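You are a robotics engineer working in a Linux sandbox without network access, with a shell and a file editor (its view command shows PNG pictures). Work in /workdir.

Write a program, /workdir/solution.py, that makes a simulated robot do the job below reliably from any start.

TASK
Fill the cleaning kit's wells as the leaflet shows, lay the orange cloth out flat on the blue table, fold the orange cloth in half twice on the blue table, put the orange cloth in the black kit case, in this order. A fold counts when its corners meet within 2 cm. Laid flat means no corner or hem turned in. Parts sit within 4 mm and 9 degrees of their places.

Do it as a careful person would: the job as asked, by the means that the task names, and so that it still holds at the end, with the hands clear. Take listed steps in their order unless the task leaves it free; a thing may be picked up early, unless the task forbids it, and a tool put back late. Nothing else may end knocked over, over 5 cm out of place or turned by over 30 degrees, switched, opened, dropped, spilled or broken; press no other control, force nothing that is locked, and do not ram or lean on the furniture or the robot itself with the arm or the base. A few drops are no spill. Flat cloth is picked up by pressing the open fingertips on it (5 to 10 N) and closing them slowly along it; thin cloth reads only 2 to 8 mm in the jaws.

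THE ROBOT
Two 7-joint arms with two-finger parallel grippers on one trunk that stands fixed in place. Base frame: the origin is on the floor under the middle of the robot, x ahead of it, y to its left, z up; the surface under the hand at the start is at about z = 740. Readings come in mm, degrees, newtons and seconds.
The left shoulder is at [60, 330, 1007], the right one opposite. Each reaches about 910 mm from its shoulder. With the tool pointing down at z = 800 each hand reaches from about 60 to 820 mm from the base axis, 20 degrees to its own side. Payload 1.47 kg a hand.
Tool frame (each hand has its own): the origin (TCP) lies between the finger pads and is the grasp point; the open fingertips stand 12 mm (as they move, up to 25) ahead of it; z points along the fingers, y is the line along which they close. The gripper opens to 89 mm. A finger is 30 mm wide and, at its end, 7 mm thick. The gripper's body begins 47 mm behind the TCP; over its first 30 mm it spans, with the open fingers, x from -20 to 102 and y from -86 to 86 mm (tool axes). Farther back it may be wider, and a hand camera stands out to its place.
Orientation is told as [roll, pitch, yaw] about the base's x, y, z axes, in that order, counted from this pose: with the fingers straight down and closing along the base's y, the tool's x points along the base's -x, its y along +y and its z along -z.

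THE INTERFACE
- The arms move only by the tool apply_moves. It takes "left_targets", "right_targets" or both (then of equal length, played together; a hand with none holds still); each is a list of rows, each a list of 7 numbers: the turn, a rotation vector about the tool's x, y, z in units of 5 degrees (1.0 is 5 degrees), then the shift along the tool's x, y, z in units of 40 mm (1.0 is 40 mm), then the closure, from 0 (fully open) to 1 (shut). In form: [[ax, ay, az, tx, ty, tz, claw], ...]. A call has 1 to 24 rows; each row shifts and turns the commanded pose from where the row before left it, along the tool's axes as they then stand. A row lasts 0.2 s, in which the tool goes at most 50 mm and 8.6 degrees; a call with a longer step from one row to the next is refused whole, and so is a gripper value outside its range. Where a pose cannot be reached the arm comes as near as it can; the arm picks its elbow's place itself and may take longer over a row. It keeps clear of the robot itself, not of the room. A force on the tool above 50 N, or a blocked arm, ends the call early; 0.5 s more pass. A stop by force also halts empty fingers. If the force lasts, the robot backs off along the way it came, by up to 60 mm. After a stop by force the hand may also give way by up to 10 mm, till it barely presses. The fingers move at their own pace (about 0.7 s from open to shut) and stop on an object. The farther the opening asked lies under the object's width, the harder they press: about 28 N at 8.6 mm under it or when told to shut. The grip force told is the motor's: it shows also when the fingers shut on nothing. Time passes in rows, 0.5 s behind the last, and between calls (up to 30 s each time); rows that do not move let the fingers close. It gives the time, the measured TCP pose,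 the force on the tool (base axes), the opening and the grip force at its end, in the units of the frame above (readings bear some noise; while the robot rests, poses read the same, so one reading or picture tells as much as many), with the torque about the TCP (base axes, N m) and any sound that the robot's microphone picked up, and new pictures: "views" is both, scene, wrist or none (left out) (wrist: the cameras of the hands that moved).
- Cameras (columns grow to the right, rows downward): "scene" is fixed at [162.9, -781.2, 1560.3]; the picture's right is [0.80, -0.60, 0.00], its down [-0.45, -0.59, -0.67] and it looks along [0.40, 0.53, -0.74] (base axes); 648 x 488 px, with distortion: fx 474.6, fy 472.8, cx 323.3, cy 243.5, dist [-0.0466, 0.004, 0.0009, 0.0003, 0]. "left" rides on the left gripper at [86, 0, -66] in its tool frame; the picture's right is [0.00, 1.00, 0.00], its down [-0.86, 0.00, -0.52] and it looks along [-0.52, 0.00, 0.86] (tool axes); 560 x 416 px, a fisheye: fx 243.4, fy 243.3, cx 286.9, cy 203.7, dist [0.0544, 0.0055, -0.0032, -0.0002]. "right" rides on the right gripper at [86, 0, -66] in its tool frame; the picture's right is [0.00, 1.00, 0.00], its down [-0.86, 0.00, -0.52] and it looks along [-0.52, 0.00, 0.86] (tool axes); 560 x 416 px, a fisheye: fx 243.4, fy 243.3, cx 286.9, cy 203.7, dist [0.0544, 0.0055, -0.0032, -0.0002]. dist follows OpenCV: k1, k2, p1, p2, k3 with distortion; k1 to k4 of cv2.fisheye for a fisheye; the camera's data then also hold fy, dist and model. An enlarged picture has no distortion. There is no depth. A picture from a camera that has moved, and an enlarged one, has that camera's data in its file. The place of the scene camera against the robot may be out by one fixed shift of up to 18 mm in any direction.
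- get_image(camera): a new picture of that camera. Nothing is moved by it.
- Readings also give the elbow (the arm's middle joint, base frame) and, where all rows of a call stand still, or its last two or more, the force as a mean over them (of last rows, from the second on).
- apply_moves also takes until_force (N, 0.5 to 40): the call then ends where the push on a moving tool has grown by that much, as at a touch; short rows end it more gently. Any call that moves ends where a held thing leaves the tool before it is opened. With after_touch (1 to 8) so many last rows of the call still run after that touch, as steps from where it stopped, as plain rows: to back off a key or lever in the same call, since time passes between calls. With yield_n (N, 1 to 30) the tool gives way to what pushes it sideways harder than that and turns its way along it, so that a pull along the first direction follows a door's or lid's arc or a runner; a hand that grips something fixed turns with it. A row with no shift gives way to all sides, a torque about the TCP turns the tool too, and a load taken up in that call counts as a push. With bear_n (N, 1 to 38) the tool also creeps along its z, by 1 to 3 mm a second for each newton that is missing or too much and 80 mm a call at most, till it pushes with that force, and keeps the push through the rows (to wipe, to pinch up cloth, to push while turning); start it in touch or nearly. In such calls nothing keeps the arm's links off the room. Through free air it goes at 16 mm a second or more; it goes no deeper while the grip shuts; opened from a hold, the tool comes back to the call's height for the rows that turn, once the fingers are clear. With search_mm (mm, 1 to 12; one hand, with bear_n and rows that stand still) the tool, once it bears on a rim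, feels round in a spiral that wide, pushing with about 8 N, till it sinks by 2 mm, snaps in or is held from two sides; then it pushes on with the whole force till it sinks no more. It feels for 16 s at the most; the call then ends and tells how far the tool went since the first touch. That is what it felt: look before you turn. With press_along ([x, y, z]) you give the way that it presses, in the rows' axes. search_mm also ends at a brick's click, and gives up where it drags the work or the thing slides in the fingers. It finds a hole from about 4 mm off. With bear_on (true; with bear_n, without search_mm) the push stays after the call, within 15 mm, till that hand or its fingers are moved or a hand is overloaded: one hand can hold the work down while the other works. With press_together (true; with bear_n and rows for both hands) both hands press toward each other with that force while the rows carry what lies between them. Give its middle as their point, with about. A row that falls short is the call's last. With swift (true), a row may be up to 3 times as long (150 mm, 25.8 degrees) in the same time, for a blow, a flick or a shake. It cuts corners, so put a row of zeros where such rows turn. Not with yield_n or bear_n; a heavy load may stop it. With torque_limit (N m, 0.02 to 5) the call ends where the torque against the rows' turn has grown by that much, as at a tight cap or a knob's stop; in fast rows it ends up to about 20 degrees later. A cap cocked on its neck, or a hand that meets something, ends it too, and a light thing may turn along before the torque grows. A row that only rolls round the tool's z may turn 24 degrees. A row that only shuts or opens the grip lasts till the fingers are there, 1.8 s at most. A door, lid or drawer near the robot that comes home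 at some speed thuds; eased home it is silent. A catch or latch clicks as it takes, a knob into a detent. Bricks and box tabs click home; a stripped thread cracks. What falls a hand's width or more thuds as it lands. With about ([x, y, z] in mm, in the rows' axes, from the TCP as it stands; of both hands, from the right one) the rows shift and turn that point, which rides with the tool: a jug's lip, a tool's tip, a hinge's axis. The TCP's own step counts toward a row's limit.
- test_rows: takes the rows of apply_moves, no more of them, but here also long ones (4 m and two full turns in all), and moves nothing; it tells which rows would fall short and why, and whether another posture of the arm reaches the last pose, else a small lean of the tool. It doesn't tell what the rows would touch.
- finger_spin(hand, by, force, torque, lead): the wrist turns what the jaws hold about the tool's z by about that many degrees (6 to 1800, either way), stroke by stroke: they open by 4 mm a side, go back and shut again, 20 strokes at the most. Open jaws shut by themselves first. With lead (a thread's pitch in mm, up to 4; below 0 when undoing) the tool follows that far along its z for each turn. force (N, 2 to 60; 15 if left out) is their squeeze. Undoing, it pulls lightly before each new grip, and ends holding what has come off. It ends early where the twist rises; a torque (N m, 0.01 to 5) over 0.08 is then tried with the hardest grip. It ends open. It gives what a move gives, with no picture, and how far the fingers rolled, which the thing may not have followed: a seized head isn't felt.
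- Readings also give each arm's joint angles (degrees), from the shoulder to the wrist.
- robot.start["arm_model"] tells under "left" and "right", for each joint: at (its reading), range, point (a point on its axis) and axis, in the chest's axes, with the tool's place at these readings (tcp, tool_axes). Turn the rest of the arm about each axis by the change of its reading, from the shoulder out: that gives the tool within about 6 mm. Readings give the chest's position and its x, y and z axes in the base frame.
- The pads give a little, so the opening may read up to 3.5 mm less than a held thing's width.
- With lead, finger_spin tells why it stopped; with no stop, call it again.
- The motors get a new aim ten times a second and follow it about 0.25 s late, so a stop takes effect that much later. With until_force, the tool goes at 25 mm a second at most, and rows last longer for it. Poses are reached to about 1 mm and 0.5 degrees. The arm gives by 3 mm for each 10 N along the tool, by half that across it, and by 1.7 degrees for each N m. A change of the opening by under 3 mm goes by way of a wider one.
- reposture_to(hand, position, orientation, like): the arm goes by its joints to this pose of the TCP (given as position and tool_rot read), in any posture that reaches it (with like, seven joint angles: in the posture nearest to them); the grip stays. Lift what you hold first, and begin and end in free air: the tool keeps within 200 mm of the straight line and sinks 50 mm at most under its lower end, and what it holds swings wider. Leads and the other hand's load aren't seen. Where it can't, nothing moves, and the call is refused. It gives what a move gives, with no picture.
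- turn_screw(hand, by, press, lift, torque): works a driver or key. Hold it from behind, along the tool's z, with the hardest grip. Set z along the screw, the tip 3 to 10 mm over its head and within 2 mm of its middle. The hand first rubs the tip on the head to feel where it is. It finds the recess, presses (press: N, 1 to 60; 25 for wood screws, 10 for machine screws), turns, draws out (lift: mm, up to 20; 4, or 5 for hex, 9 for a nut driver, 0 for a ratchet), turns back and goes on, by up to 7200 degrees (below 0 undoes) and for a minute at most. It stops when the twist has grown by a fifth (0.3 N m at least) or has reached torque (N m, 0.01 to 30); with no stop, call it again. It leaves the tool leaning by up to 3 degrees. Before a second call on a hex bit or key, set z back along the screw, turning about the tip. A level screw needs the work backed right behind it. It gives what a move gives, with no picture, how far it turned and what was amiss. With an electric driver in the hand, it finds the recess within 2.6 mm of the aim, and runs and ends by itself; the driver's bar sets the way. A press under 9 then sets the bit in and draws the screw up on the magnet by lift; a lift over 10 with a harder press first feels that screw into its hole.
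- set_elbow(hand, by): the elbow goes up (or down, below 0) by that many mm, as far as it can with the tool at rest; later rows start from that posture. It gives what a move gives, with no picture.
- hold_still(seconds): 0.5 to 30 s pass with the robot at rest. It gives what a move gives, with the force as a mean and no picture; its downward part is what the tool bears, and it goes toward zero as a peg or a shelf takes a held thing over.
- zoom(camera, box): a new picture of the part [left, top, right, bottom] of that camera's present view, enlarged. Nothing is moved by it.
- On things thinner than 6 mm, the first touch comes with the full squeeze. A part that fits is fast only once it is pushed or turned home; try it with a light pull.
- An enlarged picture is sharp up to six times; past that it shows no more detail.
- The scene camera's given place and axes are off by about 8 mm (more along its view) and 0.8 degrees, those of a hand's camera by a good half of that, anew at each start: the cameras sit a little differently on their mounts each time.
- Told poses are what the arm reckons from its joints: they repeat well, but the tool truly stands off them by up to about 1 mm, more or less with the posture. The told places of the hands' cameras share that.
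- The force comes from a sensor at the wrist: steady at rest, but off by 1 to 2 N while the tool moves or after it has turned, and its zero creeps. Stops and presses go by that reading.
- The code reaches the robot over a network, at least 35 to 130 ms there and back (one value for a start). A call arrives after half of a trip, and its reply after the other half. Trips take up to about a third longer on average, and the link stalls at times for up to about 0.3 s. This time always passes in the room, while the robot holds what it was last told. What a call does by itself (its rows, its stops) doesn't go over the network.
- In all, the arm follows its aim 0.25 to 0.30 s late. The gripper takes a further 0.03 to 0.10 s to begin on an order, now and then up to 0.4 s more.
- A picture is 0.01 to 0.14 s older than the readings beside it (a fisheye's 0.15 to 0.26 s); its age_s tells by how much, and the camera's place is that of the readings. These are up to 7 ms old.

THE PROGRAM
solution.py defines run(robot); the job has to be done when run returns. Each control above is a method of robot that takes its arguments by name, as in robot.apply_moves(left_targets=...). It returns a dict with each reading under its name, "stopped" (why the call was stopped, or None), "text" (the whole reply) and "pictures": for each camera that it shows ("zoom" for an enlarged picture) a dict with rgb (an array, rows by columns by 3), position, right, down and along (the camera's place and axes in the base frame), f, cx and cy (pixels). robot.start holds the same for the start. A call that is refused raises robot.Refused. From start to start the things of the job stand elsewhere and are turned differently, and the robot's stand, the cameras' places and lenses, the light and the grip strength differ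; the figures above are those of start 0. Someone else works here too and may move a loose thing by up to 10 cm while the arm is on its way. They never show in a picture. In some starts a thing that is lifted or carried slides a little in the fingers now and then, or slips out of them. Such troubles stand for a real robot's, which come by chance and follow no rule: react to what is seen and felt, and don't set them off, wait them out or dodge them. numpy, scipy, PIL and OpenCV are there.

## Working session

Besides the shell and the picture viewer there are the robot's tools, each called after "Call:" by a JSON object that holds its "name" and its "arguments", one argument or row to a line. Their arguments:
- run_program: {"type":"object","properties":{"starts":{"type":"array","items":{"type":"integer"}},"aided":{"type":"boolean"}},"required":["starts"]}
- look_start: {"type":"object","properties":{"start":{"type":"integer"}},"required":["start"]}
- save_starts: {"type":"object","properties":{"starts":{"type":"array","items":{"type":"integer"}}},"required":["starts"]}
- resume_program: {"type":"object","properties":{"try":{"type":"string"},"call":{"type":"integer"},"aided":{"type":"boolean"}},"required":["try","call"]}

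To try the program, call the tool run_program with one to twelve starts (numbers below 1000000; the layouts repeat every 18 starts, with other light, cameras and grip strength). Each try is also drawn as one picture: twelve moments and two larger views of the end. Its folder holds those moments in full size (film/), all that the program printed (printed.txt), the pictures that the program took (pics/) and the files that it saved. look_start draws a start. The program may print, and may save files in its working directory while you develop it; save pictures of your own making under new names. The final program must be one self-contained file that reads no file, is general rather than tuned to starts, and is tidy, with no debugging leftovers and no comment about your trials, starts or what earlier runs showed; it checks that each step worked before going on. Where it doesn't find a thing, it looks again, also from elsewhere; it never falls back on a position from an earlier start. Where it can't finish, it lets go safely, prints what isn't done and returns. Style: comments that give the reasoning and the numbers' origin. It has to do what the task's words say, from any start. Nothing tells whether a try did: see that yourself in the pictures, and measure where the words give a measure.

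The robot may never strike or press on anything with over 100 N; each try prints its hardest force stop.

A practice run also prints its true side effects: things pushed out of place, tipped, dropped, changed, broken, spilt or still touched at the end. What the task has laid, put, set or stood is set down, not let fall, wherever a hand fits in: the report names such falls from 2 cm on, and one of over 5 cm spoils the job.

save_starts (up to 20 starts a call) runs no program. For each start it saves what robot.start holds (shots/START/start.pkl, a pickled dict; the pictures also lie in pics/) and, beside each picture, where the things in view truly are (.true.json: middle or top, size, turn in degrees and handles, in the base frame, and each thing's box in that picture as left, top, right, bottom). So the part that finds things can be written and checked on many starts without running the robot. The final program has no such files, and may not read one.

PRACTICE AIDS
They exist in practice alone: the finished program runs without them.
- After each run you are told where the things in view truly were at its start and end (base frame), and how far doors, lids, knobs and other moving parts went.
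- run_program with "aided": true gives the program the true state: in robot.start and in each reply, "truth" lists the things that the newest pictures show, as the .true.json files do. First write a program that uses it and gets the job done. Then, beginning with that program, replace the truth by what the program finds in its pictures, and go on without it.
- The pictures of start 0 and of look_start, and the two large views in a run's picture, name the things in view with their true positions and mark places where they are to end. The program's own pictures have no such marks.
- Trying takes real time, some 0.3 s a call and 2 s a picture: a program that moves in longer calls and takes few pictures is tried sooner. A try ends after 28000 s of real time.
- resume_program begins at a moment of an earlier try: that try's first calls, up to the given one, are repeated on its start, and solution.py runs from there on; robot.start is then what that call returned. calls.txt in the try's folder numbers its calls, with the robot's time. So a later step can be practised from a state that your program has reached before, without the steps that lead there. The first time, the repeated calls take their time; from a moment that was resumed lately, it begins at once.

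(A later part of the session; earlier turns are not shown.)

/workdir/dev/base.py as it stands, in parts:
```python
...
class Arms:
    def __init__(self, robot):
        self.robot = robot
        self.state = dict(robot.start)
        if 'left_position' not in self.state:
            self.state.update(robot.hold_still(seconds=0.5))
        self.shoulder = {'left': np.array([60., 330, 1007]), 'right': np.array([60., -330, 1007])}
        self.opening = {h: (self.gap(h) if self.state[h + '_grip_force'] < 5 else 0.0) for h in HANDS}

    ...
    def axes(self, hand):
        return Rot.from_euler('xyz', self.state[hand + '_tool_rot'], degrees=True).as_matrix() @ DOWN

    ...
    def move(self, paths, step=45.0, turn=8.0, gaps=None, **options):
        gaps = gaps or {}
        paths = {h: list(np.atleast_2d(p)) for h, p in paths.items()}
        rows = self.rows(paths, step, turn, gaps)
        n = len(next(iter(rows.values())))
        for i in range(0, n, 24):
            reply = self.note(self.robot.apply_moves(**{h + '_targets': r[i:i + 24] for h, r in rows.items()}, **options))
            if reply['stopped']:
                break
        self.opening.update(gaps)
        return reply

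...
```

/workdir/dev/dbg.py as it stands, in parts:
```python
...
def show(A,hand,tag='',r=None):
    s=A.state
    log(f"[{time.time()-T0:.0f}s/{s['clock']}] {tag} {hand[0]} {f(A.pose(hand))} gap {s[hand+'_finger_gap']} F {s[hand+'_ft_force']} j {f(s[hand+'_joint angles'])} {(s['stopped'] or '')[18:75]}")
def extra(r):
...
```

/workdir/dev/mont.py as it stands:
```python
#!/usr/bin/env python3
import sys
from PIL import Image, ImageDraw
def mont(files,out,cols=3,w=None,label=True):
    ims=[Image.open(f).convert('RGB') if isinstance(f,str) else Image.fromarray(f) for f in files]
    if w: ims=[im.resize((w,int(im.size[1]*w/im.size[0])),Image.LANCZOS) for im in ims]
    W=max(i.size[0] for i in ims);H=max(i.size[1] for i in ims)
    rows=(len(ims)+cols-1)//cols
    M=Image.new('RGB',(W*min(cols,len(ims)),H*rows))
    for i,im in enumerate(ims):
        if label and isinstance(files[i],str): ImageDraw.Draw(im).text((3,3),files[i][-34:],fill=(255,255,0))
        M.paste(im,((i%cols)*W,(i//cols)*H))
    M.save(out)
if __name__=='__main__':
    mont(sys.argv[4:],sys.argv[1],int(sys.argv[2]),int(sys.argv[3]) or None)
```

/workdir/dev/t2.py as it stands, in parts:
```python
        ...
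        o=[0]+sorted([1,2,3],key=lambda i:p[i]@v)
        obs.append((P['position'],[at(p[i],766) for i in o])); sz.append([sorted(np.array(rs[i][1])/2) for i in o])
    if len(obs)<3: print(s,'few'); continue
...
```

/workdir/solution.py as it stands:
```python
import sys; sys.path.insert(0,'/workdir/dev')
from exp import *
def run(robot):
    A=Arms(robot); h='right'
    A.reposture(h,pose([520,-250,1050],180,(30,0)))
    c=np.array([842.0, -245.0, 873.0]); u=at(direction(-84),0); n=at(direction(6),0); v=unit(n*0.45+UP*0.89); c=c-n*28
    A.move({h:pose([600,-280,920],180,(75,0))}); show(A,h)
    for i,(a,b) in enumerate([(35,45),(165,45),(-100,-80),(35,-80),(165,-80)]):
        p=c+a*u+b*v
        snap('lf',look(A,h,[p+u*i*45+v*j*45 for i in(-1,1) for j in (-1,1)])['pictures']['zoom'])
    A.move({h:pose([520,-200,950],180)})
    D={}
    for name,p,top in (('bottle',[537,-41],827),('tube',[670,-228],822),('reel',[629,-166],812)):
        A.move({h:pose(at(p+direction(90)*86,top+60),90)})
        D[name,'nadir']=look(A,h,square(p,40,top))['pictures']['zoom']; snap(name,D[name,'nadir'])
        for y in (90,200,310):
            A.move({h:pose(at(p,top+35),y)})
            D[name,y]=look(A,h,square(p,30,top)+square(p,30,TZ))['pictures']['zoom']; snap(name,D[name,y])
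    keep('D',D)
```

View /workdir/pics/a.png

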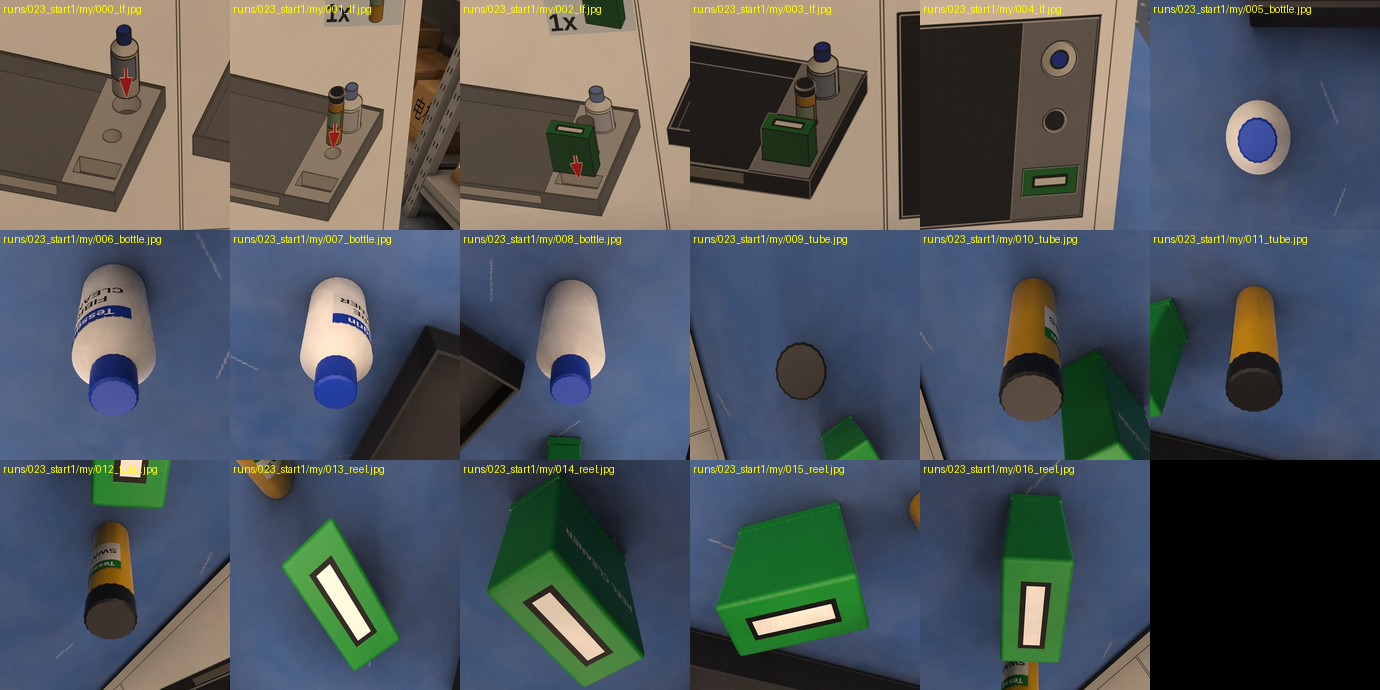

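```bash
cd /workdir && mkdir -p src && cat > src/p1_base.py <<'E'
"""Fill the cleaning kit, lay the orange cloth flat, fold it twice and put it in the case.

All seeing is done with the two wrist cameras, which are first calibrated on the grain of
the table. Lengths are in mm and angles in degrees, in the base frame.
"""
from collections import namedtuple
from itertools import combinations, permutations

import cv2
import numpy as np
from scipy.ndimage import gaussian_filter1d, map_coordinates
from scipy.optimize import least_squares
from scipy.spatial.transform import Rotation as Rot

HANDS = ('left', 'right')
TABLE_Z = 740.0
MAX_GAP = 89.0
UP = np.array([0.0, 0.0, 1.0])
DOWN = np.diag([-1.0, 1.0, -1.0])  # the tool's axes at roll = pitch = yaw = 0
SHOULDER = {'left': np.array([60.0, 330.0, 1007.0]), 'right': np.array([60.0, -330.0, 1007.0])}


class Setback(Exception):
    """A step did not go as planned; the caller looks again or gives up."""


# ---------------------------------------------------------------------------- geometry

def norm(v):
    return np.linalg.norm(v, axis=-1)


def unit(v):
    v = np.asarray(v, float)
    return v / np.maximum(norm(v), 1e-9)[..., None]


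def heading(v):
    return float(np.degrees(np.arctan2(v[1], v[0])))


def direction(angle):
    return np.stack([np.cos(np.radians(angle)), np.sin(np.radians(angle))], -1)


def left_of(v):
    return np.stack([-v[..., 1], v[..., 0]], -1)


def turned(v, angle):
    return np.asarray(v, float) @ direction(np.array([angle, angle + 90.0]))


def wrap(angle, period=360.0):
    return (angle + period / 2) % period - period / 2


def at(xy, z):
    """The point or points xy at the height z."""
    xy = np.asarray(xy, float)[..., :2]
    return np.concatenate([xy, np.full(xy.shape[:-1] + (1,), z)], -1)


def square(centre, half, z=TABLE_Z):
    return at([np.add(centre[:2], (i, j)) for i in (-half, 0, half) for j in (-half, 0, half)], z)


def pose(point, yaw, lean=(0.0, 0.0)):
    """A tool pose [x, y, z, yaw, lean x, lean y].

    The yaw is not wrapped, so that it also tells how the last joint is wound. The fingers
    close along the heading yaw + 90 and point off the vertical toward the lean.
    """
    return np.array([*point[:3], yaw, *lean], float)


def lean_matrix(lean):
    return Rot.from_rotvec([lean[1], -lean[0], 0.0], degrees=True).as_matrix()


def tool_axes(q):
    return lean_matrix(q[4:]) @ Rot.from_euler('z', q[3], degrees=True).as_matrix() @ DOWN


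def tip_length(gap):
    """How far the fingertips stand ahead of the TCP, as measured by touching the table."""
    return float(np.interp(gap, [0, 15, 30, 50, 70, 89], [24.6, 25.2, 25.2, 22.9, 18.8, 12.3]))


def mid_yaw(hand, point):
    """The yaw at which the last joint is in the middle of its range of 175 either way."""
    return 180.0 + heading(point[:2] - SHOULDER[hand][:2])


def stretch(hand, q):
    """Shoulder to wrist. By the arm model the wrist lies 247 behind the TCP and 76 aside."""
    z = tool_axes(q)[:, 2]
    v = q[:3] - 247.0 * z - SHOULDER[hand]
    return float(np.hypot(v @ z, norm(v - (v @ z) * z) - 76.0))


def within_reach(hand, q):
    """The pose, leant away from the shoulder till the arm is 25 short of its full 649."""
    q = np.array(q, float)
    for _ in range(45):
        if stretch(hand, q) > 624.0:
            q[4:] += unit(q[:2] - SHOULDER[hand][:2])
    return q


# -------------------------------------------------------------------------------- arms

class Arms:
    """Moves the hands through poses in the base frame and keeps the newest readings."""

    def __init__(self, robot):
        self.robot = robot
        self.state = dict(robot.hold_still(seconds=0.5))
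        self.opening = {hand: self.gap(hand) for hand in HANDS}

    def gap(self, hand):
        return self.state[hand + '_finger_gap']

    def force(self, hand):
        return np.array(self.state[hand + '_ft_force'], float)

    def tcp(self, hand):
        return np.array(self.state[hand + '_position'], float)

    def axes(self, hand):
        return Rot.from_euler('xyz', self.state[hand + '_tool_rot'], degrees=True).as_matrix() @ DOWN

    def pose(self, hand):
        point, axes = self.tcp(hand), self.axes(hand)
        lean = unit(axes[:2, 2]) * np.degrees(np.arccos(np.clip(-axes[2, 2], -1, 1)))
        yaw = heading((lean_matrix(lean).T @ axes @ DOWN)[:, 0])
        last_joint = self.state[hand + '_joint angles'][6]
        wound = mid_yaw(hand, point) + (last_joint if hand == 'left' else -last_joint)
        return pose(point, wound + wrap(yaw - wound), lean)

    def rows(self, paths, step, turn, gaps):
        """Rows of at most `step` mm and `turn` degrees that keep the hands in time."""
        dense = {hand: [self.pose(hand)] for hand in paths}
        for goals in zip(*(np.atleast_2d(path) for path in paths.values())):
            ways = [within_reach(hand, goal) - dense[hand][-1] for hand, goal in zip(paths, goals)]
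            count = max(max(norm(w[:3]) / step, (abs(w[3]) + norm(w[4:])) / turn) for w in ways)
            shares = np.linspace(0, 1, max(int(np.ceil(count)), 1) + 1)[1:]
            for hand, way in zip(paths, ways):
                dense[hand] += list(dense[hand][-1] + np.outer(shares, way))
        rows = {hand: [] for hand in paths}
        for hand, poses in dense.items():
            openings = np.linspace(self.opening[hand], gaps.get(hand, self.opening[hand]), len(poses))
            for a, b, gap in zip(poses, poses[1:], openings[1:]):
                back = tool_axes(a).T
                spin = Rot.from_matrix(back @ tool_axes(b)).as_rotvec(degrees=True)
                rows[hand].append([*spin / 5, *back @ (b[:3] - a[:3]) / 40, self.claw(gap)])
        return rows

    @staticmethod
    def claw(gap):
        return np.clip(1 - gap / MAX_GAP, 0, 1)

    def play(self, rows, **options):
        """Send the rows, 24 to a call. Gives the reason if they were cut short."""
        for first in range(0, len(next(iter(rows.values()))), 24):
            chunk = {hand: np.array(r[first:first + 24], float) for hand, r in rows.items()}
            targets = {hand + '_targets': r.tolist() for hand, r in chunk.items()}
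            self.state.update(self.robot.apply_moves(**targets, **options))
            self.opening.update({hand: (1 - r[-1, 6]) * MAX_GAP for hand, r in chunk.items()})
            if self.state['stopped']:
                break
        return self.state['stopped']

    def feel(self, paths, step=45.0, turn=8.0, gaps=None, **options):
        """A move that may well be stopped, as by a touch."""
        return self.play(self.rows(paths, step, turn, gaps or {}), **options)

    def move(self, paths, **options):
        """A move that has to arrive."""
        stopped = self.feel(paths, **options)
        if stopped:
            raise Setback(stopped)

    def shifted(self, hand, xy=(0.0, 0.0), z=0.0):
        return self.pose(hand) + [xy[0], xy[1], z, 0, 0, 0]

    def grip(self, gaps, rows=1, **options):
        """Set the openings with the hands at rest."""
        ramps = {hand: np.linspace(self.opening[hand], gap, rows + 1)[1:] for hand, gap in gaps.items()}
        still = {hand: [[0] * 6 + [self.claw(g)] for g in ramp] for hand, ramp in ramps.items()}
        return self.play(still, **options)

    def travel(self, goals, height=TABLE_Z + 135, **options):
        """Up, across and down. At 135 the fingertips pass 20 over the tallest part."""
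        paths = {}
        for hand, goal in goals.items():
            paths[hand] = np.array([self.pose(hand), goal, goal])
            paths[hand][:2, 2] = np.maximum(paths[hand][:2, 2], height)
        self.move(paths, **options)

    def reposture(self, hand, q):
        """Go to a pose in the plain elbow-up posture, from which rows reach the whole table."""
        sign = -1 if hand == 'left' else 1
        middle = mid_yaw(hand, q)
        like = np.array([sign * (middle - 180), -10, 0, 120, 0, 70, sign * (middle - q[3])])
        angles = Rot.from_matrix(tool_axes(q) @ DOWN).as_euler('xyz', degrees=True)
        self.state.update(self.robot.reposture_to(
            hand=hand, position=q[:3].tolist(), orientation=angles.tolist(), like=like.tolist()))
E
cat > src/p2_eyes.py <<'E'


# ----------------------------------------------------------------------------- cameras

TABLE_RGB = np.array([80.0, 115.0, 175.0])  # pictures are balanced so that the table has this colour
COLOURS = {  # ranges of hue, saturation and value in balanced pictures
    'table': ((196, 236), (0.25, 0.75), (0.20, 1.0)),
    'cap blue': ((223, 250), (0.55, 1.0), (0.35, 1.0)),
    'green': ((95, 178), (0.35, 1.0), (0.12, 1.0)),
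    'amber': ((35, 60), (0.50, 1.0), (0.20, 1.0)),
    'orange': ((-25, 34), (0.20, 1.0), (0.10, 1.0)),
    'white': ((-60, 300), (0.0, 0.25), (0.55, 1.0)),
    'dark': ((-60, 300), (0.0, 0.30), (0.0, 0.52)),
}


def coloured(rgb, name):
    hsv = cv2.cvtColor(cv2.GaussianBlur(rgb, (0, 0), 0.8).astype(np.float32) / 255, cv2.COLOR_RGB2HSV)
    hsv[..., 0] = (hsv[..., 0] + 60) % 360 - 60
    low, high = np.array(COLOURS[name], np.float32).T
    return np.all((hsv >= low) & (hsv <= high), -1)


def disc(radius):
    return cv2.getStructuringElement(cv2.MORPH_ELLIPSE, (2 * radius + 1,) * 2)


def camera_axes(pic):
    return np.array([pic['right'], pic['down'], pic['along']], float)


def project(pic, points):
    x, y, z = np.moveaxis((np.asarray(points, float) - pic['position']) @ camera_axes(pic).T, -1, 0)
    if pic.get('model') == 'fisheye':
        radius = np.maximum(np.hypot(x, y), 1e-9)
        angle = np.arctan2(radius, z)
        scale = angle * np.polyval([*pic['dist'][::-1], 1.0], angle ** 2) / radius
    else:
        scale = 1 / np.maximum(z, 1.0)
    return np.stack([pic['cx'] + pic['f'] * x * scale, pic['cy'] + pic.get('fy', pic['f']) * y * scale], -1)


def rays(pic, pixels):
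    return unit(at((np.asarray(pixels) - [pic['cx'], pic['cy']]) / pic['f'], 1.0) @ camera_axes(pic))


def on_plane(pic, pixels, z):
    way = rays(pic, pixels)
    return pic['position'] + way * (z - pic['position'][2]) / way[..., 2:]


def remounted(pic, mount):
    """The picture with its camera shifted (mount[:3]) and turned (mount[3:]) in its own axes."""
    axes = camera_axes(pic)
    right, down, along = Rot.from_rotvec(mount[3:], degrees=True).as_matrix().T @ axes
    return dict(pic, position=pic['position'] + mount[:3] @ axes, right=right, down=down, along=along)


class Grid:
    """A square patch of a level plane; rows run along x and columns along y."""

    def __init__(self, centre, half, cell=1.0):
        self.cell = cell
        self.origin = np.asarray(centre[:2], float) - half
        self.xy = self.point(np.moveaxis(np.indices((int(2 * half / cell) + 1,) * 2), 0, -1))

    def point(self, index):
        return self.origin + np.asarray(index) * self.cell

    def draw(self, pic, z=TABLE_Z, image=None):
        """The picture, or an image made from it, as it falls on the plane at height z."""
        pixels = project(pic, at(self.xy, z)).clip(-9, 9999).astype(np.float32)
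        image = pic['rgb'] if image is None else image.astype(np.float32)
        return cv2.remap(image, pixels, None, cv2.INTER_LINEAR)

    def seen(self, pic, z=TABLE_Z):
        return self.draw(pic, z, np.ones(pic['rgb'].shape[:2])) > 0.99

    def share(self, pic, colour, z=TABLE_Z):
        return self.draw(pic, z, coloured(pic['rgb'], colour))

    def read(self, image, points):
        index = np.moveaxis((np.asarray(points) - self.origin) / self.cell, -1, 0)
        return map_coordinates(image, index, order=1, mode='nearest')


def table_matches(first, second, grid):
    """Pixel pairs at which two pictures show the same patch of the bare table."""
    size, reach = 24, 26  # half a patch, and twice the shift that an ill-mounted camera causes
    bare, grain = [], []
    for pic in (first, second):
        mask = cv2.erode((cv2.blur(grid.share(pic, 'table'), (7, 7)) > 0.5).astype(np.float32), disc(6))
        rgb = np.log(grid.draw(pic) + np.float32(8))
        tint = rgb[..., 0] - rgb[..., 2]  # shows the mottling, but not the arms' shadows
        mean = cv2.GaussianBlur(tint * mask, (0, 0), 8) / (cv2.GaussianBlur(mask, (0, 0), 8) + 1e-6)
        grain.append((cv2.GaussianBlur(tint, (0, 0), 1) - mean) * mask)
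        bare.append(mask)
    edge, pairs = size + reach, []
    for i in range(edge, len(grid.xy) - edge, size):
        for j in range(edge, len(grid.xy) - edge, size):
            patch = np.s_[i - size:i + size + 1, j - size:j + size + 1]
            if min(mask[patch].mean() for mask in bare) < 0.97:
                continue
            around = grain[1][i - edge:i + edge + 1, j - edge:j + edge + 1]
            score = cv2.matchTemplate(around, grain[0][patch], cv2.TM_CCOEFF_NORMED)
            _, best, _, (col, row) = cv2.minMaxLoc(score)
            if best > 0.5 and 0 < min(row, col) and max(row, col) < 2 * reach:
                before, _, after = np.array([score[row - 1:row + 2, col], score[row, col - 1:col + 2]]).T
                peak = (row, col) + 0.5 * (after - before) / (2 * best - before - after + 1e-9)
                places = at(grid.point([(i, j), peak - reach + (i, j)]), TABLE_Z)
                pairs.append([project(first, places[0]), project(second, places[1])])
    return np.array(pairs).reshape(-1, 2, 2)


def mismatch(first, second, pairs):
    return (on_plane(first, pairs[:, 0], TABLE_Z) - on_plane(second, pairs[:, 1], TABLE_Z))[:, :2].ravel()


def robust_fit(misfit, start):
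    rough = least_squares(misfit, start, loss='soft_l1', f_scale=0.5).x
    return least_squares(misfit, rough, loss='cauchy', f_scale=0.7).x


class Eyes:
    """Takes enlarged wrist pictures, corrected for the camera's mount and colour cast."""

    def __init__(self, arms):
        self.arms = arms
        self.mount = {hand: np.zeros(6) for hand in HANDS}
        self.gain = {hand: np.ones(3) for hand in HANDS}
        self.lens = {}  # each camera's data, in its tool's frame
        for hand in HANDS:
            pic, axes = arms.robot.get_image(camera=hand)['pictures'][hand], arms.axes(hand)
            right, down, along = camera_axes(pic) @ axes
            place = (pic['position'] - arms.tcp(hand)) @ axes
            self.lens[hand] = dict(pic, position=place, right=right, down=down, along=along)

    def shot(self, hand, points):
        """A picture that just holds these points."""
        lens = self.lens[hand]
        pixels = project(lens, (points - self.arms.tcp(hand)) @ self.arms.axes(hand))
        size = np.array(lens['rgb'].shape[1::-1])
        low = np.clip(pixels.min(0), 0, size - 20)
        box = [int(v) for v in (*low, *np.clip(pixels.max(0), low + 20, size))]
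        pic = self.arms.robot.zoom(camera=hand, box=box)['pictures']['zoom']
        return self.corrected(hand, pic)

    def corrected(self, hand, pic):
        rgb = np.clip(pic['rgb'] * self.gain[hand], 0, 255).astype(np.uint8)
        return remounted(dict(pic, rgb=rgb), self.mount[hand])

    def over(self, hand, xy, height, yaw=180.0, tilt=13.0):
        """The pose that puts the camera at that height over xy.

        The fingers hide the lower part of the view; a tilt of 13 centres the rest on xy.
        """
        q = pose(at(xy, TABLE_Z + height), yaw, -tilt * direction(yaw))
        q[:3] -= tool_axes(q) @ self.lens[hand]['position']
        return q

    def stations(self, hand, xy, height, spread):
        """Three poses in a triangle over xy, so that height shows as parallax in any direction."""
        poses = [self.over(hand, xy + spread * np.array(offset), height, tilt=tilt)
                 for offset, tilt in (((0, -1), 13), ((-1.4, 0), 27), ((0, 1), 13))]
        return poses if self.arms.tcp(hand)[1] < xy[1] else poses[::-1]

    def views(self, hand, xy, half, height=450.0):
        pics = []
        for q in self.stations(hand, np.asarray(xy[:2], float), height, 0.27 * height):
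            self.arms.travel({hand: q}, gaps={hand: MAX_GAP})
            pics.append(self.shot(hand, square(xy, half)))
        return pics

    def calibrate(self):
        """Find the mount errors that make four views of the table agree. Gives the views."""
        centre = {'left': np.array([520.0, 260.0]), 'right': np.array([540.0, -200.0])}
        pics = {hand: [] for hand in HANDS}
        for aside, turn, height in ((0, -90, 450), (-120, 0, 450), (120, 0, 450), (0, 90, 340)):
            goals = {hand: self.over(hand, centre[hand] + (0, aside), height, 180 + sign * turn)
                     for hand, sign in zip(HANDS, (1, -1))}
            if not pics['left']:
                for hand in HANDS:
                    self.arms.reposture(hand, goals[hand])
            self.arms.move(goals, gaps=dict.fromkeys(HANDS, MAX_GAP))
            for hand in HANDS:
                pics[hand].append(self.shot(hand, square(centre[hand], 0.7 * height)))
        for hand in HANDS:
            table = np.concatenate([pic['rgb'][coloured(pic['rgb'], 'table')] for pic in pics[hand]])
            if len(table) < 10000:
                raise Setback('the blue table is not in view')
            self.gain[hand] = TABLE_RGB / np.median(table, 0)
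            self.mount[hand] = self.best_mount(pics[hand], Grid(centre[hand], 280))
        return {hand: [self.corrected(hand, pic) for pic in pics[hand]] for hand in HANDS}

    @staticmethod
    def best_mount(pics, grid):
        matches = [(a, b, table_matches(a, b, grid)) for a, b in combinations(pics, 2)]

        def misfit(mount):
            gaps = [mismatch(remounted(a, mount), remounted(b, mount), pairs) for a, b, pairs in matches]
            # The mounts are said to be off by some 5 mm and half a degree.
            return np.concatenate(gaps + [mount / [10, 10, 10, 1, 1, 1]])

        return robust_fit(misfit, np.zeros(6))
E
cat > src/p3_kit.py <<'E'


# --------------------------------------------------------------------------------- kit

# The kit's sizes were triangulated from wrist pictures. The case's frame has its origin in
# the middle of the case and its first axis pointing from the tray to the wells.
CASE_HALF = np.array([140.0, 102.0])
TRAY_MIDDLE, TRAY_HALF = np.array([-36.0, 0.0]), 97.0
INSERT_MIDDLE, INSERT_HALF = np.array([100.5, 0.0]), np.array([38.0, 100.0])
FLOOR_Z, INSERT_Z, RIM_Z = TABLE_Z + 4, TABLE_Z + 28, TABLE_Z + 30

# half: of its footprint. grip: the TCP's height over its foot, which keeps the fingertips
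# above the insert. mark: the colour that tells it from afar, with that patch's least and
# greatest area and its height. top: the colour and area of the patch in the middle of its top.
Part = namedtuple('Part', 'name round half height grip well mark mark_area mark_height top top_area')
PARTS = (  # in the leaflet's order
    Part('solvent bottle', True, (17, 17), 87, 61, (102, 62), 'cap blue', (140, 600), 81, 'cap blue', 250),
    Part('swab tube', True, (11.5, 11.5), 82, 63, (102, 2), 'amber', (110, 1900), 35, 'dark', 410),
    Part('reel cleaner', False, (28, 14), 72, 62, (102, -60), 'green', (800, 6000), 36, 'white', 270),
)


def outline(middle, half, is_round=False):
    """Points some 4 mm apart round a circle or rectangle, and the outward normals there."""
    if is_round:
        normals = direction(np.arange(0, 360, 12))
        return middle + normals * half[0], normals
    points, normals = [], []
    for normal in direction(np.arange(0, 360, 90)):
        length = abs(left_of(normal)) @ half - 4
        for along in np.arange(-length, length + 1, 4):
            points.append(middle + normal * half + along * left_of(normal))
            normals.append(normal)
    return np.array(points), np.array(normals)


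class Case(namedtuple('Case', 'xy yaw')):
    def point(self, local):
        return self.xy + turned(local, self.yaw)

    def distance(self, points):
        """How far the points lie outside the case."""
        return norm(np.maximum(abs(turned(points - self.xy, -self.yaw)) - CASE_HALF, 0))

    def fitted(self, pics, reach, only=None):
        """Fit the pale insert's edges, or with the yaw kept the rim of one part's well only."""
        rims = [outline(np.array(p.well), np.add(p.half, 0.6), p.round) for p in ([only] if only else PARTS)]
        edges = [(p, -n) for p, n in rims] + ([] if only else [outline(INSERT_MIDDLE, INSERT_HALF)])
        local, darkward = (np.concatenate(e) for e in zip(*edges))
        case = self
        for span in (reach, reach / 2, 2.5):
            steps = np.arange(-span, span, 0.25)
            points, normals = case.point(local), turned(darkward, case.yaw)
            lines = at(points[:, None] + steps[:, None] * normals[:, None], INSERT_Z)
            pale = np.concatenate([map_coordinates(pic['rgb'].min(2).astype(float),
                                                   project(pic, lines).T[::-1], order=1, mode='nearest').T
                                   for pic in pics])
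            drop = -gaussian_filter1d(pale, 2, order=1) / 0.25
            clear = drop.max(1) > 10  # grey levels per mm; the grain makes less than half of that
            if clear.mean() < 0.3:
                return None
            lever = np.radians(np.sum(left_of(points - case.xy) * normals, 1)) * (only is None)
            effect = np.tile(np.column_stack([normals, lever]), (len(pics), 1))[clear]
            found = steps[drop.argmax(1)][clear]
            change = robust_fit(lambda c: np.append(effect @ c - found, 0.01 * c), np.zeros(3))
            case = Case(case.xy + change[:2], case.yaw + change[2])
        return case if np.sum(abs(effect @ change - found) < 1.5) > 0.35 * len(clear) else None


def find_case(pics, centre):
    """Match a dark tray beside a pale insert, with table all round, at every place and yaw."""
    grid = Grid(centre, 400, 4.0)
    seen = np.maximum(sum(grid.seen(pic, INSERT_Z).astype(np.float32) for pic in pics), 1)
    shares = [sum(grid.share(pic, colour, INSERT_Z) for pic in pics) / seen
              for colour in ('dark', 'white', 'table')]
    best, case = 0.2, None
    for yaw in range(0, 360, 5):
        local = turned(Grid((0, 0), 200, grid.cell).xy, -yaw)
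        outside = np.max(abs(local) - CASE_HALF, -1)
        zones = (np.all(abs(local - TRAY_MIDDLE) < TRAY_HALF, -1),
                 np.all(abs(local - INSERT_MIDDLE) < INSERT_HALF, -1), (outside > 4) & (outside < 24))
        score = np.prod([cv2.filter2D(share, -1, zone / zone.sum(), borderType=cv2.BORDER_CONSTANT)
                         for share, zone in zip(shares, zones)], 0)
        if score.max() > best:
            best, case = score.max(), Case(grid.xy.reshape(-1, 2)[score.argmax()], yaw)
    return case and case.fitted(pics, 14)


def find_mark(pics, part):
    """Triangulate the part's mark. The drawings on the leaflet are too small to pass for it."""
    sightings = []
    for number, pic in enumerate(pics):
        mask = cv2.morphologyEx(coloured(pic['rgb'], part.mark).astype(np.uint8), cv2.MORPH_OPEN, disc(1))
        _, _, stats, middles = cv2.connectedComponentsWithStats(cv2.morphologyEx(mask, cv2.MORPH_CLOSE, disc(5)))
        for label in np.argsort(-stats[1:, cv2.CC_STAT_AREA])[:6] + 1:
            way = rays(pic, middles[label])
            solid_angle = stats[label, cv2.CC_STAT_AREA] * (way @ pic['along']) ** 3 / pic['f'] ** 2
            sightings.append((number, pic['position'], np.eye(3) - np.outer(way, way), solid_angle))
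    best, mark = 0.0, None
    for group in (*combinations(sightings, 2), *combinations(sightings, 3)):
        numbers, origins, across, solid_angles = (np.array(column) for column in zip(*group))
        if len(set(numbers)) < len(group):
            continue
        point = np.linalg.lstsq(across.sum(0), np.einsum('nij,nj->i', across, origins), rcond=None)[0]
        miss = norm(np.einsum('nij,nj->ni', across, point - origins)).max()
        areas = solid_angles * norm(point - origins) ** 2
        fits = (miss < 10 and -5 < point[2] - TABLE_Z < 125 and areas.min() > 0.2 * part.mark_area[0]
                and part.mark_area[0] < areas.max() < part.mark_area[1])
        score = np.sqrt(areas).sum() * (1 - miss / 30)
        if fits and score > best:
            best, mark = score, point
    return mark


def patch_near(grid, mask, xy, area):
    """The middle and the heading of the nearest patch of about that area, if there is one."""
    count, labels, stats, _ = cv2.connectedComponentsWithStats(mask.astype(np.uint8))
    patches = [grid.xy[labels == label] for label in range(1, count)
               if 0.55 < stats[label, cv2.CC_STAT_AREA] * grid.cell ** 2 / area < 2.2]
    if not patches:
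        return None
    points = min(patches, key=lambda p: norm(p.mean(0) - xy))
    return points.mean(0), heading(np.linalg.eigh(np.cov(points.T))[1][:, 1])


class Table:
    """Where the table top is free: places that some picture shows bare or under the cloth."""

    def __init__(self, pics):
        self.grid = Grid((550, 50), 640, 4.0)
        self.free = np.zeros(self.grid.xy.shape[:2], bool)
        self.add(pics)

    def add(self, pics):
        for pic in pics:
            self.free |= self.grid.share(pic, 'table') + self.grid.share(pic, 'orange') > 0.5

    def clearance(self, case):
        """A map of the distance to the table's edge and the leaflet; case and parts don't count."""
        free = (self.free | (case.distance(self.grid.xy) < 20)).astype(np.uint8)
        free = cv2.morphologyEx(cv2.medianBlur(free, 5), cv2.MORPH_CLOSE, disc(10))
        return cv2.distanceTransform(free, cv2.DIST_L2, 5) * self.grid.cell


class Kit:
    """Stands the three parts in their wells with the right hand."""
    HAND = 'right'
    SEARCH = np.array([(560, -180), (520, -360), (560, 20), (660, -220)], float)  # covers its reach

    def __init__(self, arms, eyes, table):
        self.arms, self.eyes, self.table = arms, eyes, table
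        self.case, self.marks = None, {}

    def survey(self):
        """Find the case and the parts afresh, since any of them may have been moved."""
        pics, case, self.marks = [], None, {}
        for centre in self.SEARCH:
            pics = pics[-2:] + self.eyes.views(self.HAND, centre, 330)
            self.table.add(pics[-3:])
            case = case or find_case(pics[-3:], centre)
            for part in PARTS:
                mark = None if part in self.marks else find_mark(pics, part)
                if mark is not None:
                    self.marks[part] = mark
            if case and len(self.marks) == len(PARTS):
                break
        if not case:
            raise Setback('the kit case is not to be seen')
        self.case = case

    def seated(self, part):
        return part in self.marks and self.stands(part) and norm(self.marks[part][:2] - self.case.point(part.well)) < 12

    def stands(self, part):
        return self.marks[part][2] - TABLE_Z > (part.mark_height + part.half[1]) / 2

    def fill(self):
        for _ in range(12):
            self.survey()
            missing = [part for part in PARTS if not self.seated(part)]
            found = [part for part in missing if part in self.marks]
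            if not found:
                break
            try:
                self.insert(found[0], self.pick(found[0]))
            except Setback as setback:
                print(f'{found[0].name}: {setback}')
                self.put_back(found[0])
        if missing:
            raise Setback('not in its well: ' + ', '.join(part.name for part in missing))

    def top(self, part, xy):
        """The middle and heading of the part's top, as the camera sees it from where it is."""
        z = self.foot(xy) + part.height
        pic, grid = self.eyes.shot(self.HAND, square(xy, 45, z)), Grid(xy, 45, 0.3)
        mask = cv2.morphologyEx(grid.share(pic, part.top, z), cv2.MORPH_OPEN, disc(8)) > 0.5
        found = patch_near(grid, mask, xy, part.top_area)
        if not found:
            raise Setback('it is no longer where it was seen')
        return found

    def foot(self, xy):
        """The height of what a part at xy stands on."""
        if self.case.distance(xy) > 0:
            return TABLE_Z
        on_insert = turned(xy - self.case.xy, -self.case.yaw)[0] > INSERT_MIDDLE[0] - INSERT_HALF[0]
        return INSERT_Z if on_insert else FLOOR_Z

    def room(self, part, xy, yaw, gap):
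        """How much room the hand has there, counted up to 20 mm."""
        # In the hand's own plan: the knuckles stand 30 outside the pads, the camera 102 to one side.
        knuckles = xy + turned(outline(np.zeros(2), np.array([15, gap / 2 + 30]))[0], yaw)
        body = xy + turned([(-102, 20), (-102, -20), (45, 0)], yaw)
        room = self.table.grid.read(self.table.clearance(self.case), np.vstack([knuckles, body])).min()
        for other, mark in self.marks.items():
            if other != part:
                room = min(room, norm(knuckles - mark[:2]).min() - other.half[0])
        return min(room, 20.0)

    def pick(self, part):
        """Lift the part. Gives the hand's yaw against the part's long side."""
        arms, hand = self.arms, self.HAND
        xy = self.marks[part][:2]
        foot = self.foot(xy)
        for _ in range(3):  # from straight above, an error of height doesn't shift the top
            arms.travel({hand: self.eyes.over(hand, xy, foot - TABLE_Z + 225, tilt=0)})
            before, (xy, long_side) = xy, self.top(part, xy)
            if norm(xy - before) < 6:
                break
        # Each grip is a yaw and the width that it closes on; the jaws open 9 mm wider a side.
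        if part.round:
            grips = [(yaw, 2 * part.half[0]) for yaw in range(75, 286, 15)]
        else:
            grips = [(180 + wrap(long_side + turn, 180), 2 * half) for turn, half in zip((90, 0), part.half)]
        yaw, width = max(grips, key=lambda g: self.room(part, xy, g[0], g[1] + 18) - abs(g[0] - 180) / 40 - g[1] / 8)
        arms.travel({hand: pose(at(xy, foot + part.height + 38), yaw)}, gaps={hand: width + 18})
        if norm(self.top(part, xy)[0] - xy) > 9:  # seen aslant, a cap's side shifts it by up to 6
            raise Setback('it was moved')
        arms.move({hand: pose(at(xy, foot + part.grip), yaw)}, step=10, until_force=6)
        arms.grip({hand: 0})
        if abs(arms.gap(hand) - width + 1) > 5:
            arms.grip({hand: width + 18})
            raise Setback('the fingers did not close on it')
        arms.move({hand: arms.shifted(hand, z=TABLE_Z + 105 - foot)}, step=25)  # clears the seated bottle by 14
        return yaw - long_side

    def insert(self, part, twist):
        arms, hand = self.arms, self.HAND

        def yaw():
            return 180.0 if part.round else 180 + wrap(self.case.yaw + twist + 45, 180) - 45

        for _ in range(3):
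            well = self.case.point(part.well)
            above = self.eyes.over(hand, well, 0, yaw(), tilt=0)
            above[2] = TABLE_Z + 105 + part.grip
            arms.move({hand: above}, step=30)
            pic = self.eyes.shot(hand, square(well, 110, INSERT_Z))
            case = self.case.fitted([pic], 10)
            case = case and case.fitted([pic], 3, only=part)
            if not case:
                raise Setback('the case is no longer where it was seen')
            self.case = case
            if norm(case.point(part.well) - well) < 6:
                break
        well = self.case.point(part.well)
        arms.move({hand: [pose(at(well, above[2]), yaw()), pose(at(well, INSERT_Z + part.grip + 16), yaw())]}, step=25)
        home = FLOOR_Z + part.grip
        arms.feel({hand: pose(at(well, home - 4), yaw())}, step=3, until_force=4)
        if arms.tcp(hand)[2] > home + 15:
            arms.grip({hand: 0}, rows=2, bear_n=10, search_mm=5)
        if arms.tcp(hand)[2] > home + 15:
            raise Setback('it did not go into its well')
        arms.grip({hand: 0}, rows=4, bear_n=8)
        self.let_go()

    def let_go(self):
        self.arms.grip({self.HAND: self.arms.gap(self.HAND) + 14})
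        self.arms.move({self.HAND: self.arms.shifted(self.HAND, z=70)}, step=20)

    def put_back(self, part):
        """After a setback, stand what the hand still holds where it came from."""
        arms, hand = self.arms, self.HAND
        if arms.opening[hand] < 1 and arms.gap(hand) > 10:
            xy, yaw = self.marks[part][:2], arms.pose(hand)[3]
            z = self.foot(xy) + part.grip
            arms.travel({hand: pose(at(xy, z + 25), yaw)}, height=TABLE_Z + 105 + part.grip, step=30)
            arms.feel({hand: pose(at(xy, z - 10), yaw)}, step=3, until_force=4)
            self.let_go()
E
cat > src/p5_run.py <<'E'


def run(robot):
    arms = Arms(robot)
    eyes = Eyes(arms)
    pics = eyes.calibrate()
    kit = Kit(arms, eyes, Table(pics['left'] + pics['right']))
    kit.fill()
E
cat > dev/shim.py <<'E'


# ---- development shim (not part of the final file)
import os as _os, pickle as _pickle, sys as _sys, time as _time, traceback as _tb, builtins as _bi
_LOG=None; _N=[0]; _TRUTH={}; _CALL=[0]
def _log(*a):
    global _LOG
    _LOG=_LOG or open('log.txt','a'); _bi.print(*a,file=_LOG,flush=True)
def print(*a): _log('PRINT',*a)
def _f(v,n=0): return np.round(np.asarray(v,float),n).tolist() if n else [int(round(x)) for x in np.ravel(v)]
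def _keep(name,obj):
    _os.makedirs('my',exist_ok=True); _pickle.dump(obj,open(f'my/{_CALL[0]:03d}_{name}.pkl','wb'))
def _snap(name,rgb):
    _os.makedirs('my',exist_ok=True); cv2.imwrite(f'my/{_CALL[0]:03d}_{name}.jpg',np.ascontiguousarray(rgb[...,::-1]))
class _Spy:
    def __init__(s,r): s._r=r; s.start=r.start; s.Refused=r.Refused
    def __getattr__(s,name):
        fn=getattr(s._r,name)
        def call(**k):
            who='>'.join([f.name for f in _tb.extract_stack()[:-1] if f.filename.endswith('solution.py') and f.name not in('run','play','feel','move','call','wrapped','<module>','<lambda>','<listcomp>')][-3:])
            try: r=fn(**k)
            except Exception as e: _log('REFUSED',who,name,e); raise
            _CALL[0]+=1
            t=''
            for x in r.get('truth',[]):
                if 'centre' not in x: continue
                v=(_f(x['own_corners']),x.get('lies_open')) if 'own_corners' in x else (_f(x['centre']),x.get('yaw'),x.get('tilt'))
                old=_TRUTH.get(x['name']); _TRUTH[x['name']]=dict(x,v=v,call=_CALL[0])
                if old and old['v']!=v: t+=f" |{x['name'][:6]} {v}"
            if 'left_position' in r:
                hs=[h for h in HANDS if h+'_targets' in k or k.get('hand')==h]
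                o={a:b for a,b in k.items() if a in('until_force','bear_n','search_mm')}
                ex=[l[:230] for l in r['text'].split('\n') if l and not l.startswith(('left_','right_','chest','clock','truth'))]
                _log(_CALL[0],r['clock'],who,o or '',*[f"{h[0]}{_f(r[h+'_position'])}{_f(r[h+'_tool_rot'])} g{r[h+'_finger_gap']} F{_f(r[h+'_ft_force'])}" for h in hs],ex or '',t)
            elif t: _log(_CALL[0],who,t)
            return r
        return call
def _watch(owner,name,after):
    fn=owner[name] if isinstance(owner,dict) else getattr(owner,name)
    def wrapped(*a,**k):
        r=fn(*a,**k)
        try: after(r,*a,**k)
        except Exception: _log('WATCH',_tb.format_exc())
        return r
    if isinstance(owner,dict): owner[name]=wrapped
    else: setattr(owner,name,wrapped)
_run=run
def run(robot):
    exec(open('/workdir/dev/watch.py').read(),globals())
    try: _run(_Spy(robot))
    except Exception: _log('CRASH',_tb.format_exc()); raise
    _log('END')
E
cat > dev/watch.py <<'E'
def _w(r,s):
    _log('SURVEY case',_f(s.case.xy,1),round(s.case.yaw,1),{p.name[:4]:_f(m) for p,m in s.marks.items()},[int(s.seated(p)) for p in PARTS])
_watch(Kit,'survey',_w)
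def _w(r,s,part,xy):
    t=_TRUTH.get(part.name); _log('TOP',part.name,_f(r[0],1),round(r[1],1),t and (_f(r[0]-t['centre'][:2],1),round(wrap(r[1]-t['yaw'],180),1)))
_watch(Kit,'top',_w)
def _w(r,s): _log('CAL',{h:(_f(s.mount[h],2),_f(s.gain[h],2)) for h in HANDS}); _keep('cal',(s.mount,s.gain))
_watch(Eyes,'calibrate',_w)
E
cat > build.sh <<'E'
#!/bin/bash
cd /workdir; cat src/p[1-5]_*.py > dev/sol.py
if [ "$1" = final ]; then cp dev/sol.py solution.py; else cat dev/sol.py $1 dev/shim.py > solution.py; fi
python3 -m py_compile solution.py; python3 -m pyflakes dev/sol.py 2>/dev/null; wc -l dev/sol.py
E
chmod +x build.sh; ./build.sh
cat > dev/t3.py <<'E'
import sys,pickle,time; sys.path.insert(0,'dev')
from sol import *
from mont import mont
np.set_printoptions(precision=1,suppress=True,linewidth=200)
M=pickle.load(open('dev/mounts022.pkl','rb'))
ims=[]
for s in range(12):
    D=pickle.load(open(f'runs/022_start{s}/my/000_D.pkl','rb'))
    def get(h):
        P=[remounted(D[h,n],M[s,h]) for n in (0,1,2,4)]
        m=np.median(P[0]['rgb'][coloured(P[0]['rgb'],'table')],0)
        for p in P: p['rgb']=np.clip(p['rgb']*(TABLE_RGB/m),0,255).astype(np.uint8)
        return P
    P=get('right')
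    T={t['name']:t for k in D if k[0]=='truth' for t in D[k] if 'centre' in t}
    t=time.time(); c=find_case(P,(520,-220)); o=[]
    for p in PARTS:
        m=find_mark(P,p); o.append(None if m is None else m-at(T[p.name]['centre'],740))
    print(s,c and (c.xy-T['black kit case']['centre'][:2],round(wrap(c.yaw-T['black kit case']['yaw']),1)),*o,round(time.time()-t,1))
    tb=Table(P+get('left')); im=np.dstack([tb.free*255,np.clip(tb.clearance(c)*2,0,255),(tb.clearance(c)>0)*255]).astype(np.uint8); ims.append(im[::-1,::-1][50:270])
mont(ims,'pics/a.png',4)
E
python3 dev/t3.py
```

```text
709 dev/sol.py
0 (array([-1.1, -1.5]), np.float64(-0.1)) [-1.2 -1.8 81.2] [-0.4 -0.1 23.4] [ 7.4 -3.8 19.3] 1.6
1 (array([ 0.2, -0.9]), np.float64(-0.0)) [ 0.1 -1.3 81.9] [ 4.1 -1.  36.9] [ 0.9 -0.8 42. ] 1.2
2 (array([ 0.7, -0.6]), np.float64(-0.4)) [ 3.8  0.3 80.3] [-3.5  3.6 37.2] [ 7.3  1.9 31.7] 1.1
3 (array([0.1, 0.3]), np.float64(0.1)) [-0.1  1.1 80.7] [-3.9  4.9 34.3] [ 0.8  0.5 39.2] 1.1
4 (array([ 1.2, -1.5]), np.float64(0.1)) [ 2.   0.7 78.6] [15.5  7.4 -2.3] [ 1.4  4.8 34.7] 1.3
5 (array([0.3, 1.1]), np.float64(0.0)) [-0.1  1.6 81.2] [-1.3 -7.6 38.9] [ 2.4  4.2 41.1] 1.2
6 (array([-1.2, -0.2]), np.float64(-0.2)) [-1.8 -1.6 77.7] [ 0.8  1.8 28.2] [ 0.5  0.9 41.2] 1.2
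7 (array([-0.8, -1. ]), np.float64(0.0)) [-1.   0.5 76. ] [ 2.7 -2.9 29.8] [ 1.4 -0.  40.3] 1.2
8 (array([-0.7, -1.6]), np.float64(-0.0)) [-0.5 -0.9 80.4] [  0.9 -11.   40.6] [ 3.5 -2.9 36.6] 1.2
9 (array([-0.5,  0.3]), np.float64(-0.0)) [ 0.1  0.8 81.1] [-2.4 -5.7 35.8] None 1.2
10 (array([-0. ,  0.5]), np.float64(0.2)) [ 1.4  0.8 80.9] [-2.3 -5.2 36.1] [ 2.4  1.7 45.7] 1.2
11 (array([ 1.1, -0.6]), np.float64(0.3)) None None [ 5.6  4.2 29. ] 1.1
```

View /workdir/pics/a.png

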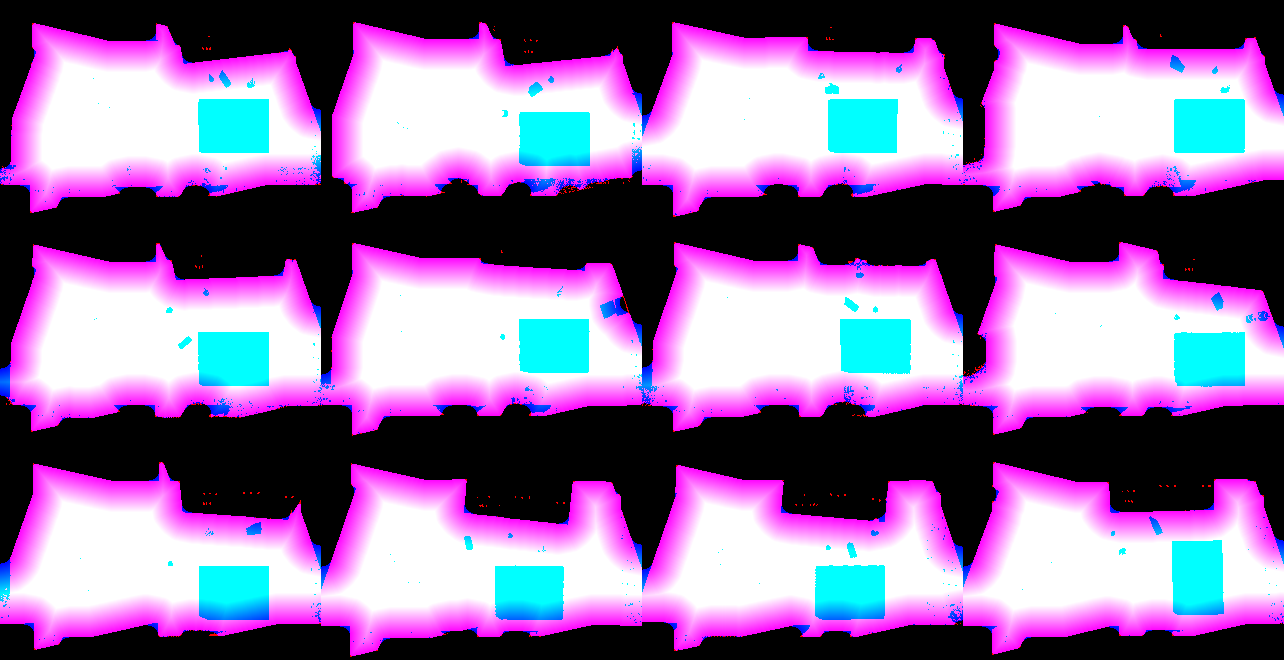

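```bash
cd /workdir && python3 - <<'E'
import re
p='src/p2_eyes.py'; s=open(p).read()
s=s.replace("'table': ((196, 236), (0.25, 0.75), (0.20, 1.0))","'table': ((205, 232), (0.32, 0.75), (0.42, 1.0))")
open(p,'w').write(s)
p='src/p3_kit.py'; s=open(p).read()
s=s.replace("part in self.marks and self.stands(part) and norm(self.marks[part][:2] - self.case.point(part.well)) < 12","part in self.marks and norm(self.marks[part][:2] - self.case.point(part.well)) < 18")
s=re.sub(r"    def stands.*?\n\n","",s,flags=re.S,count=1)
open(p,'w').write(s)
E
./build.sh
```

```text
706 dev/sol.py
```

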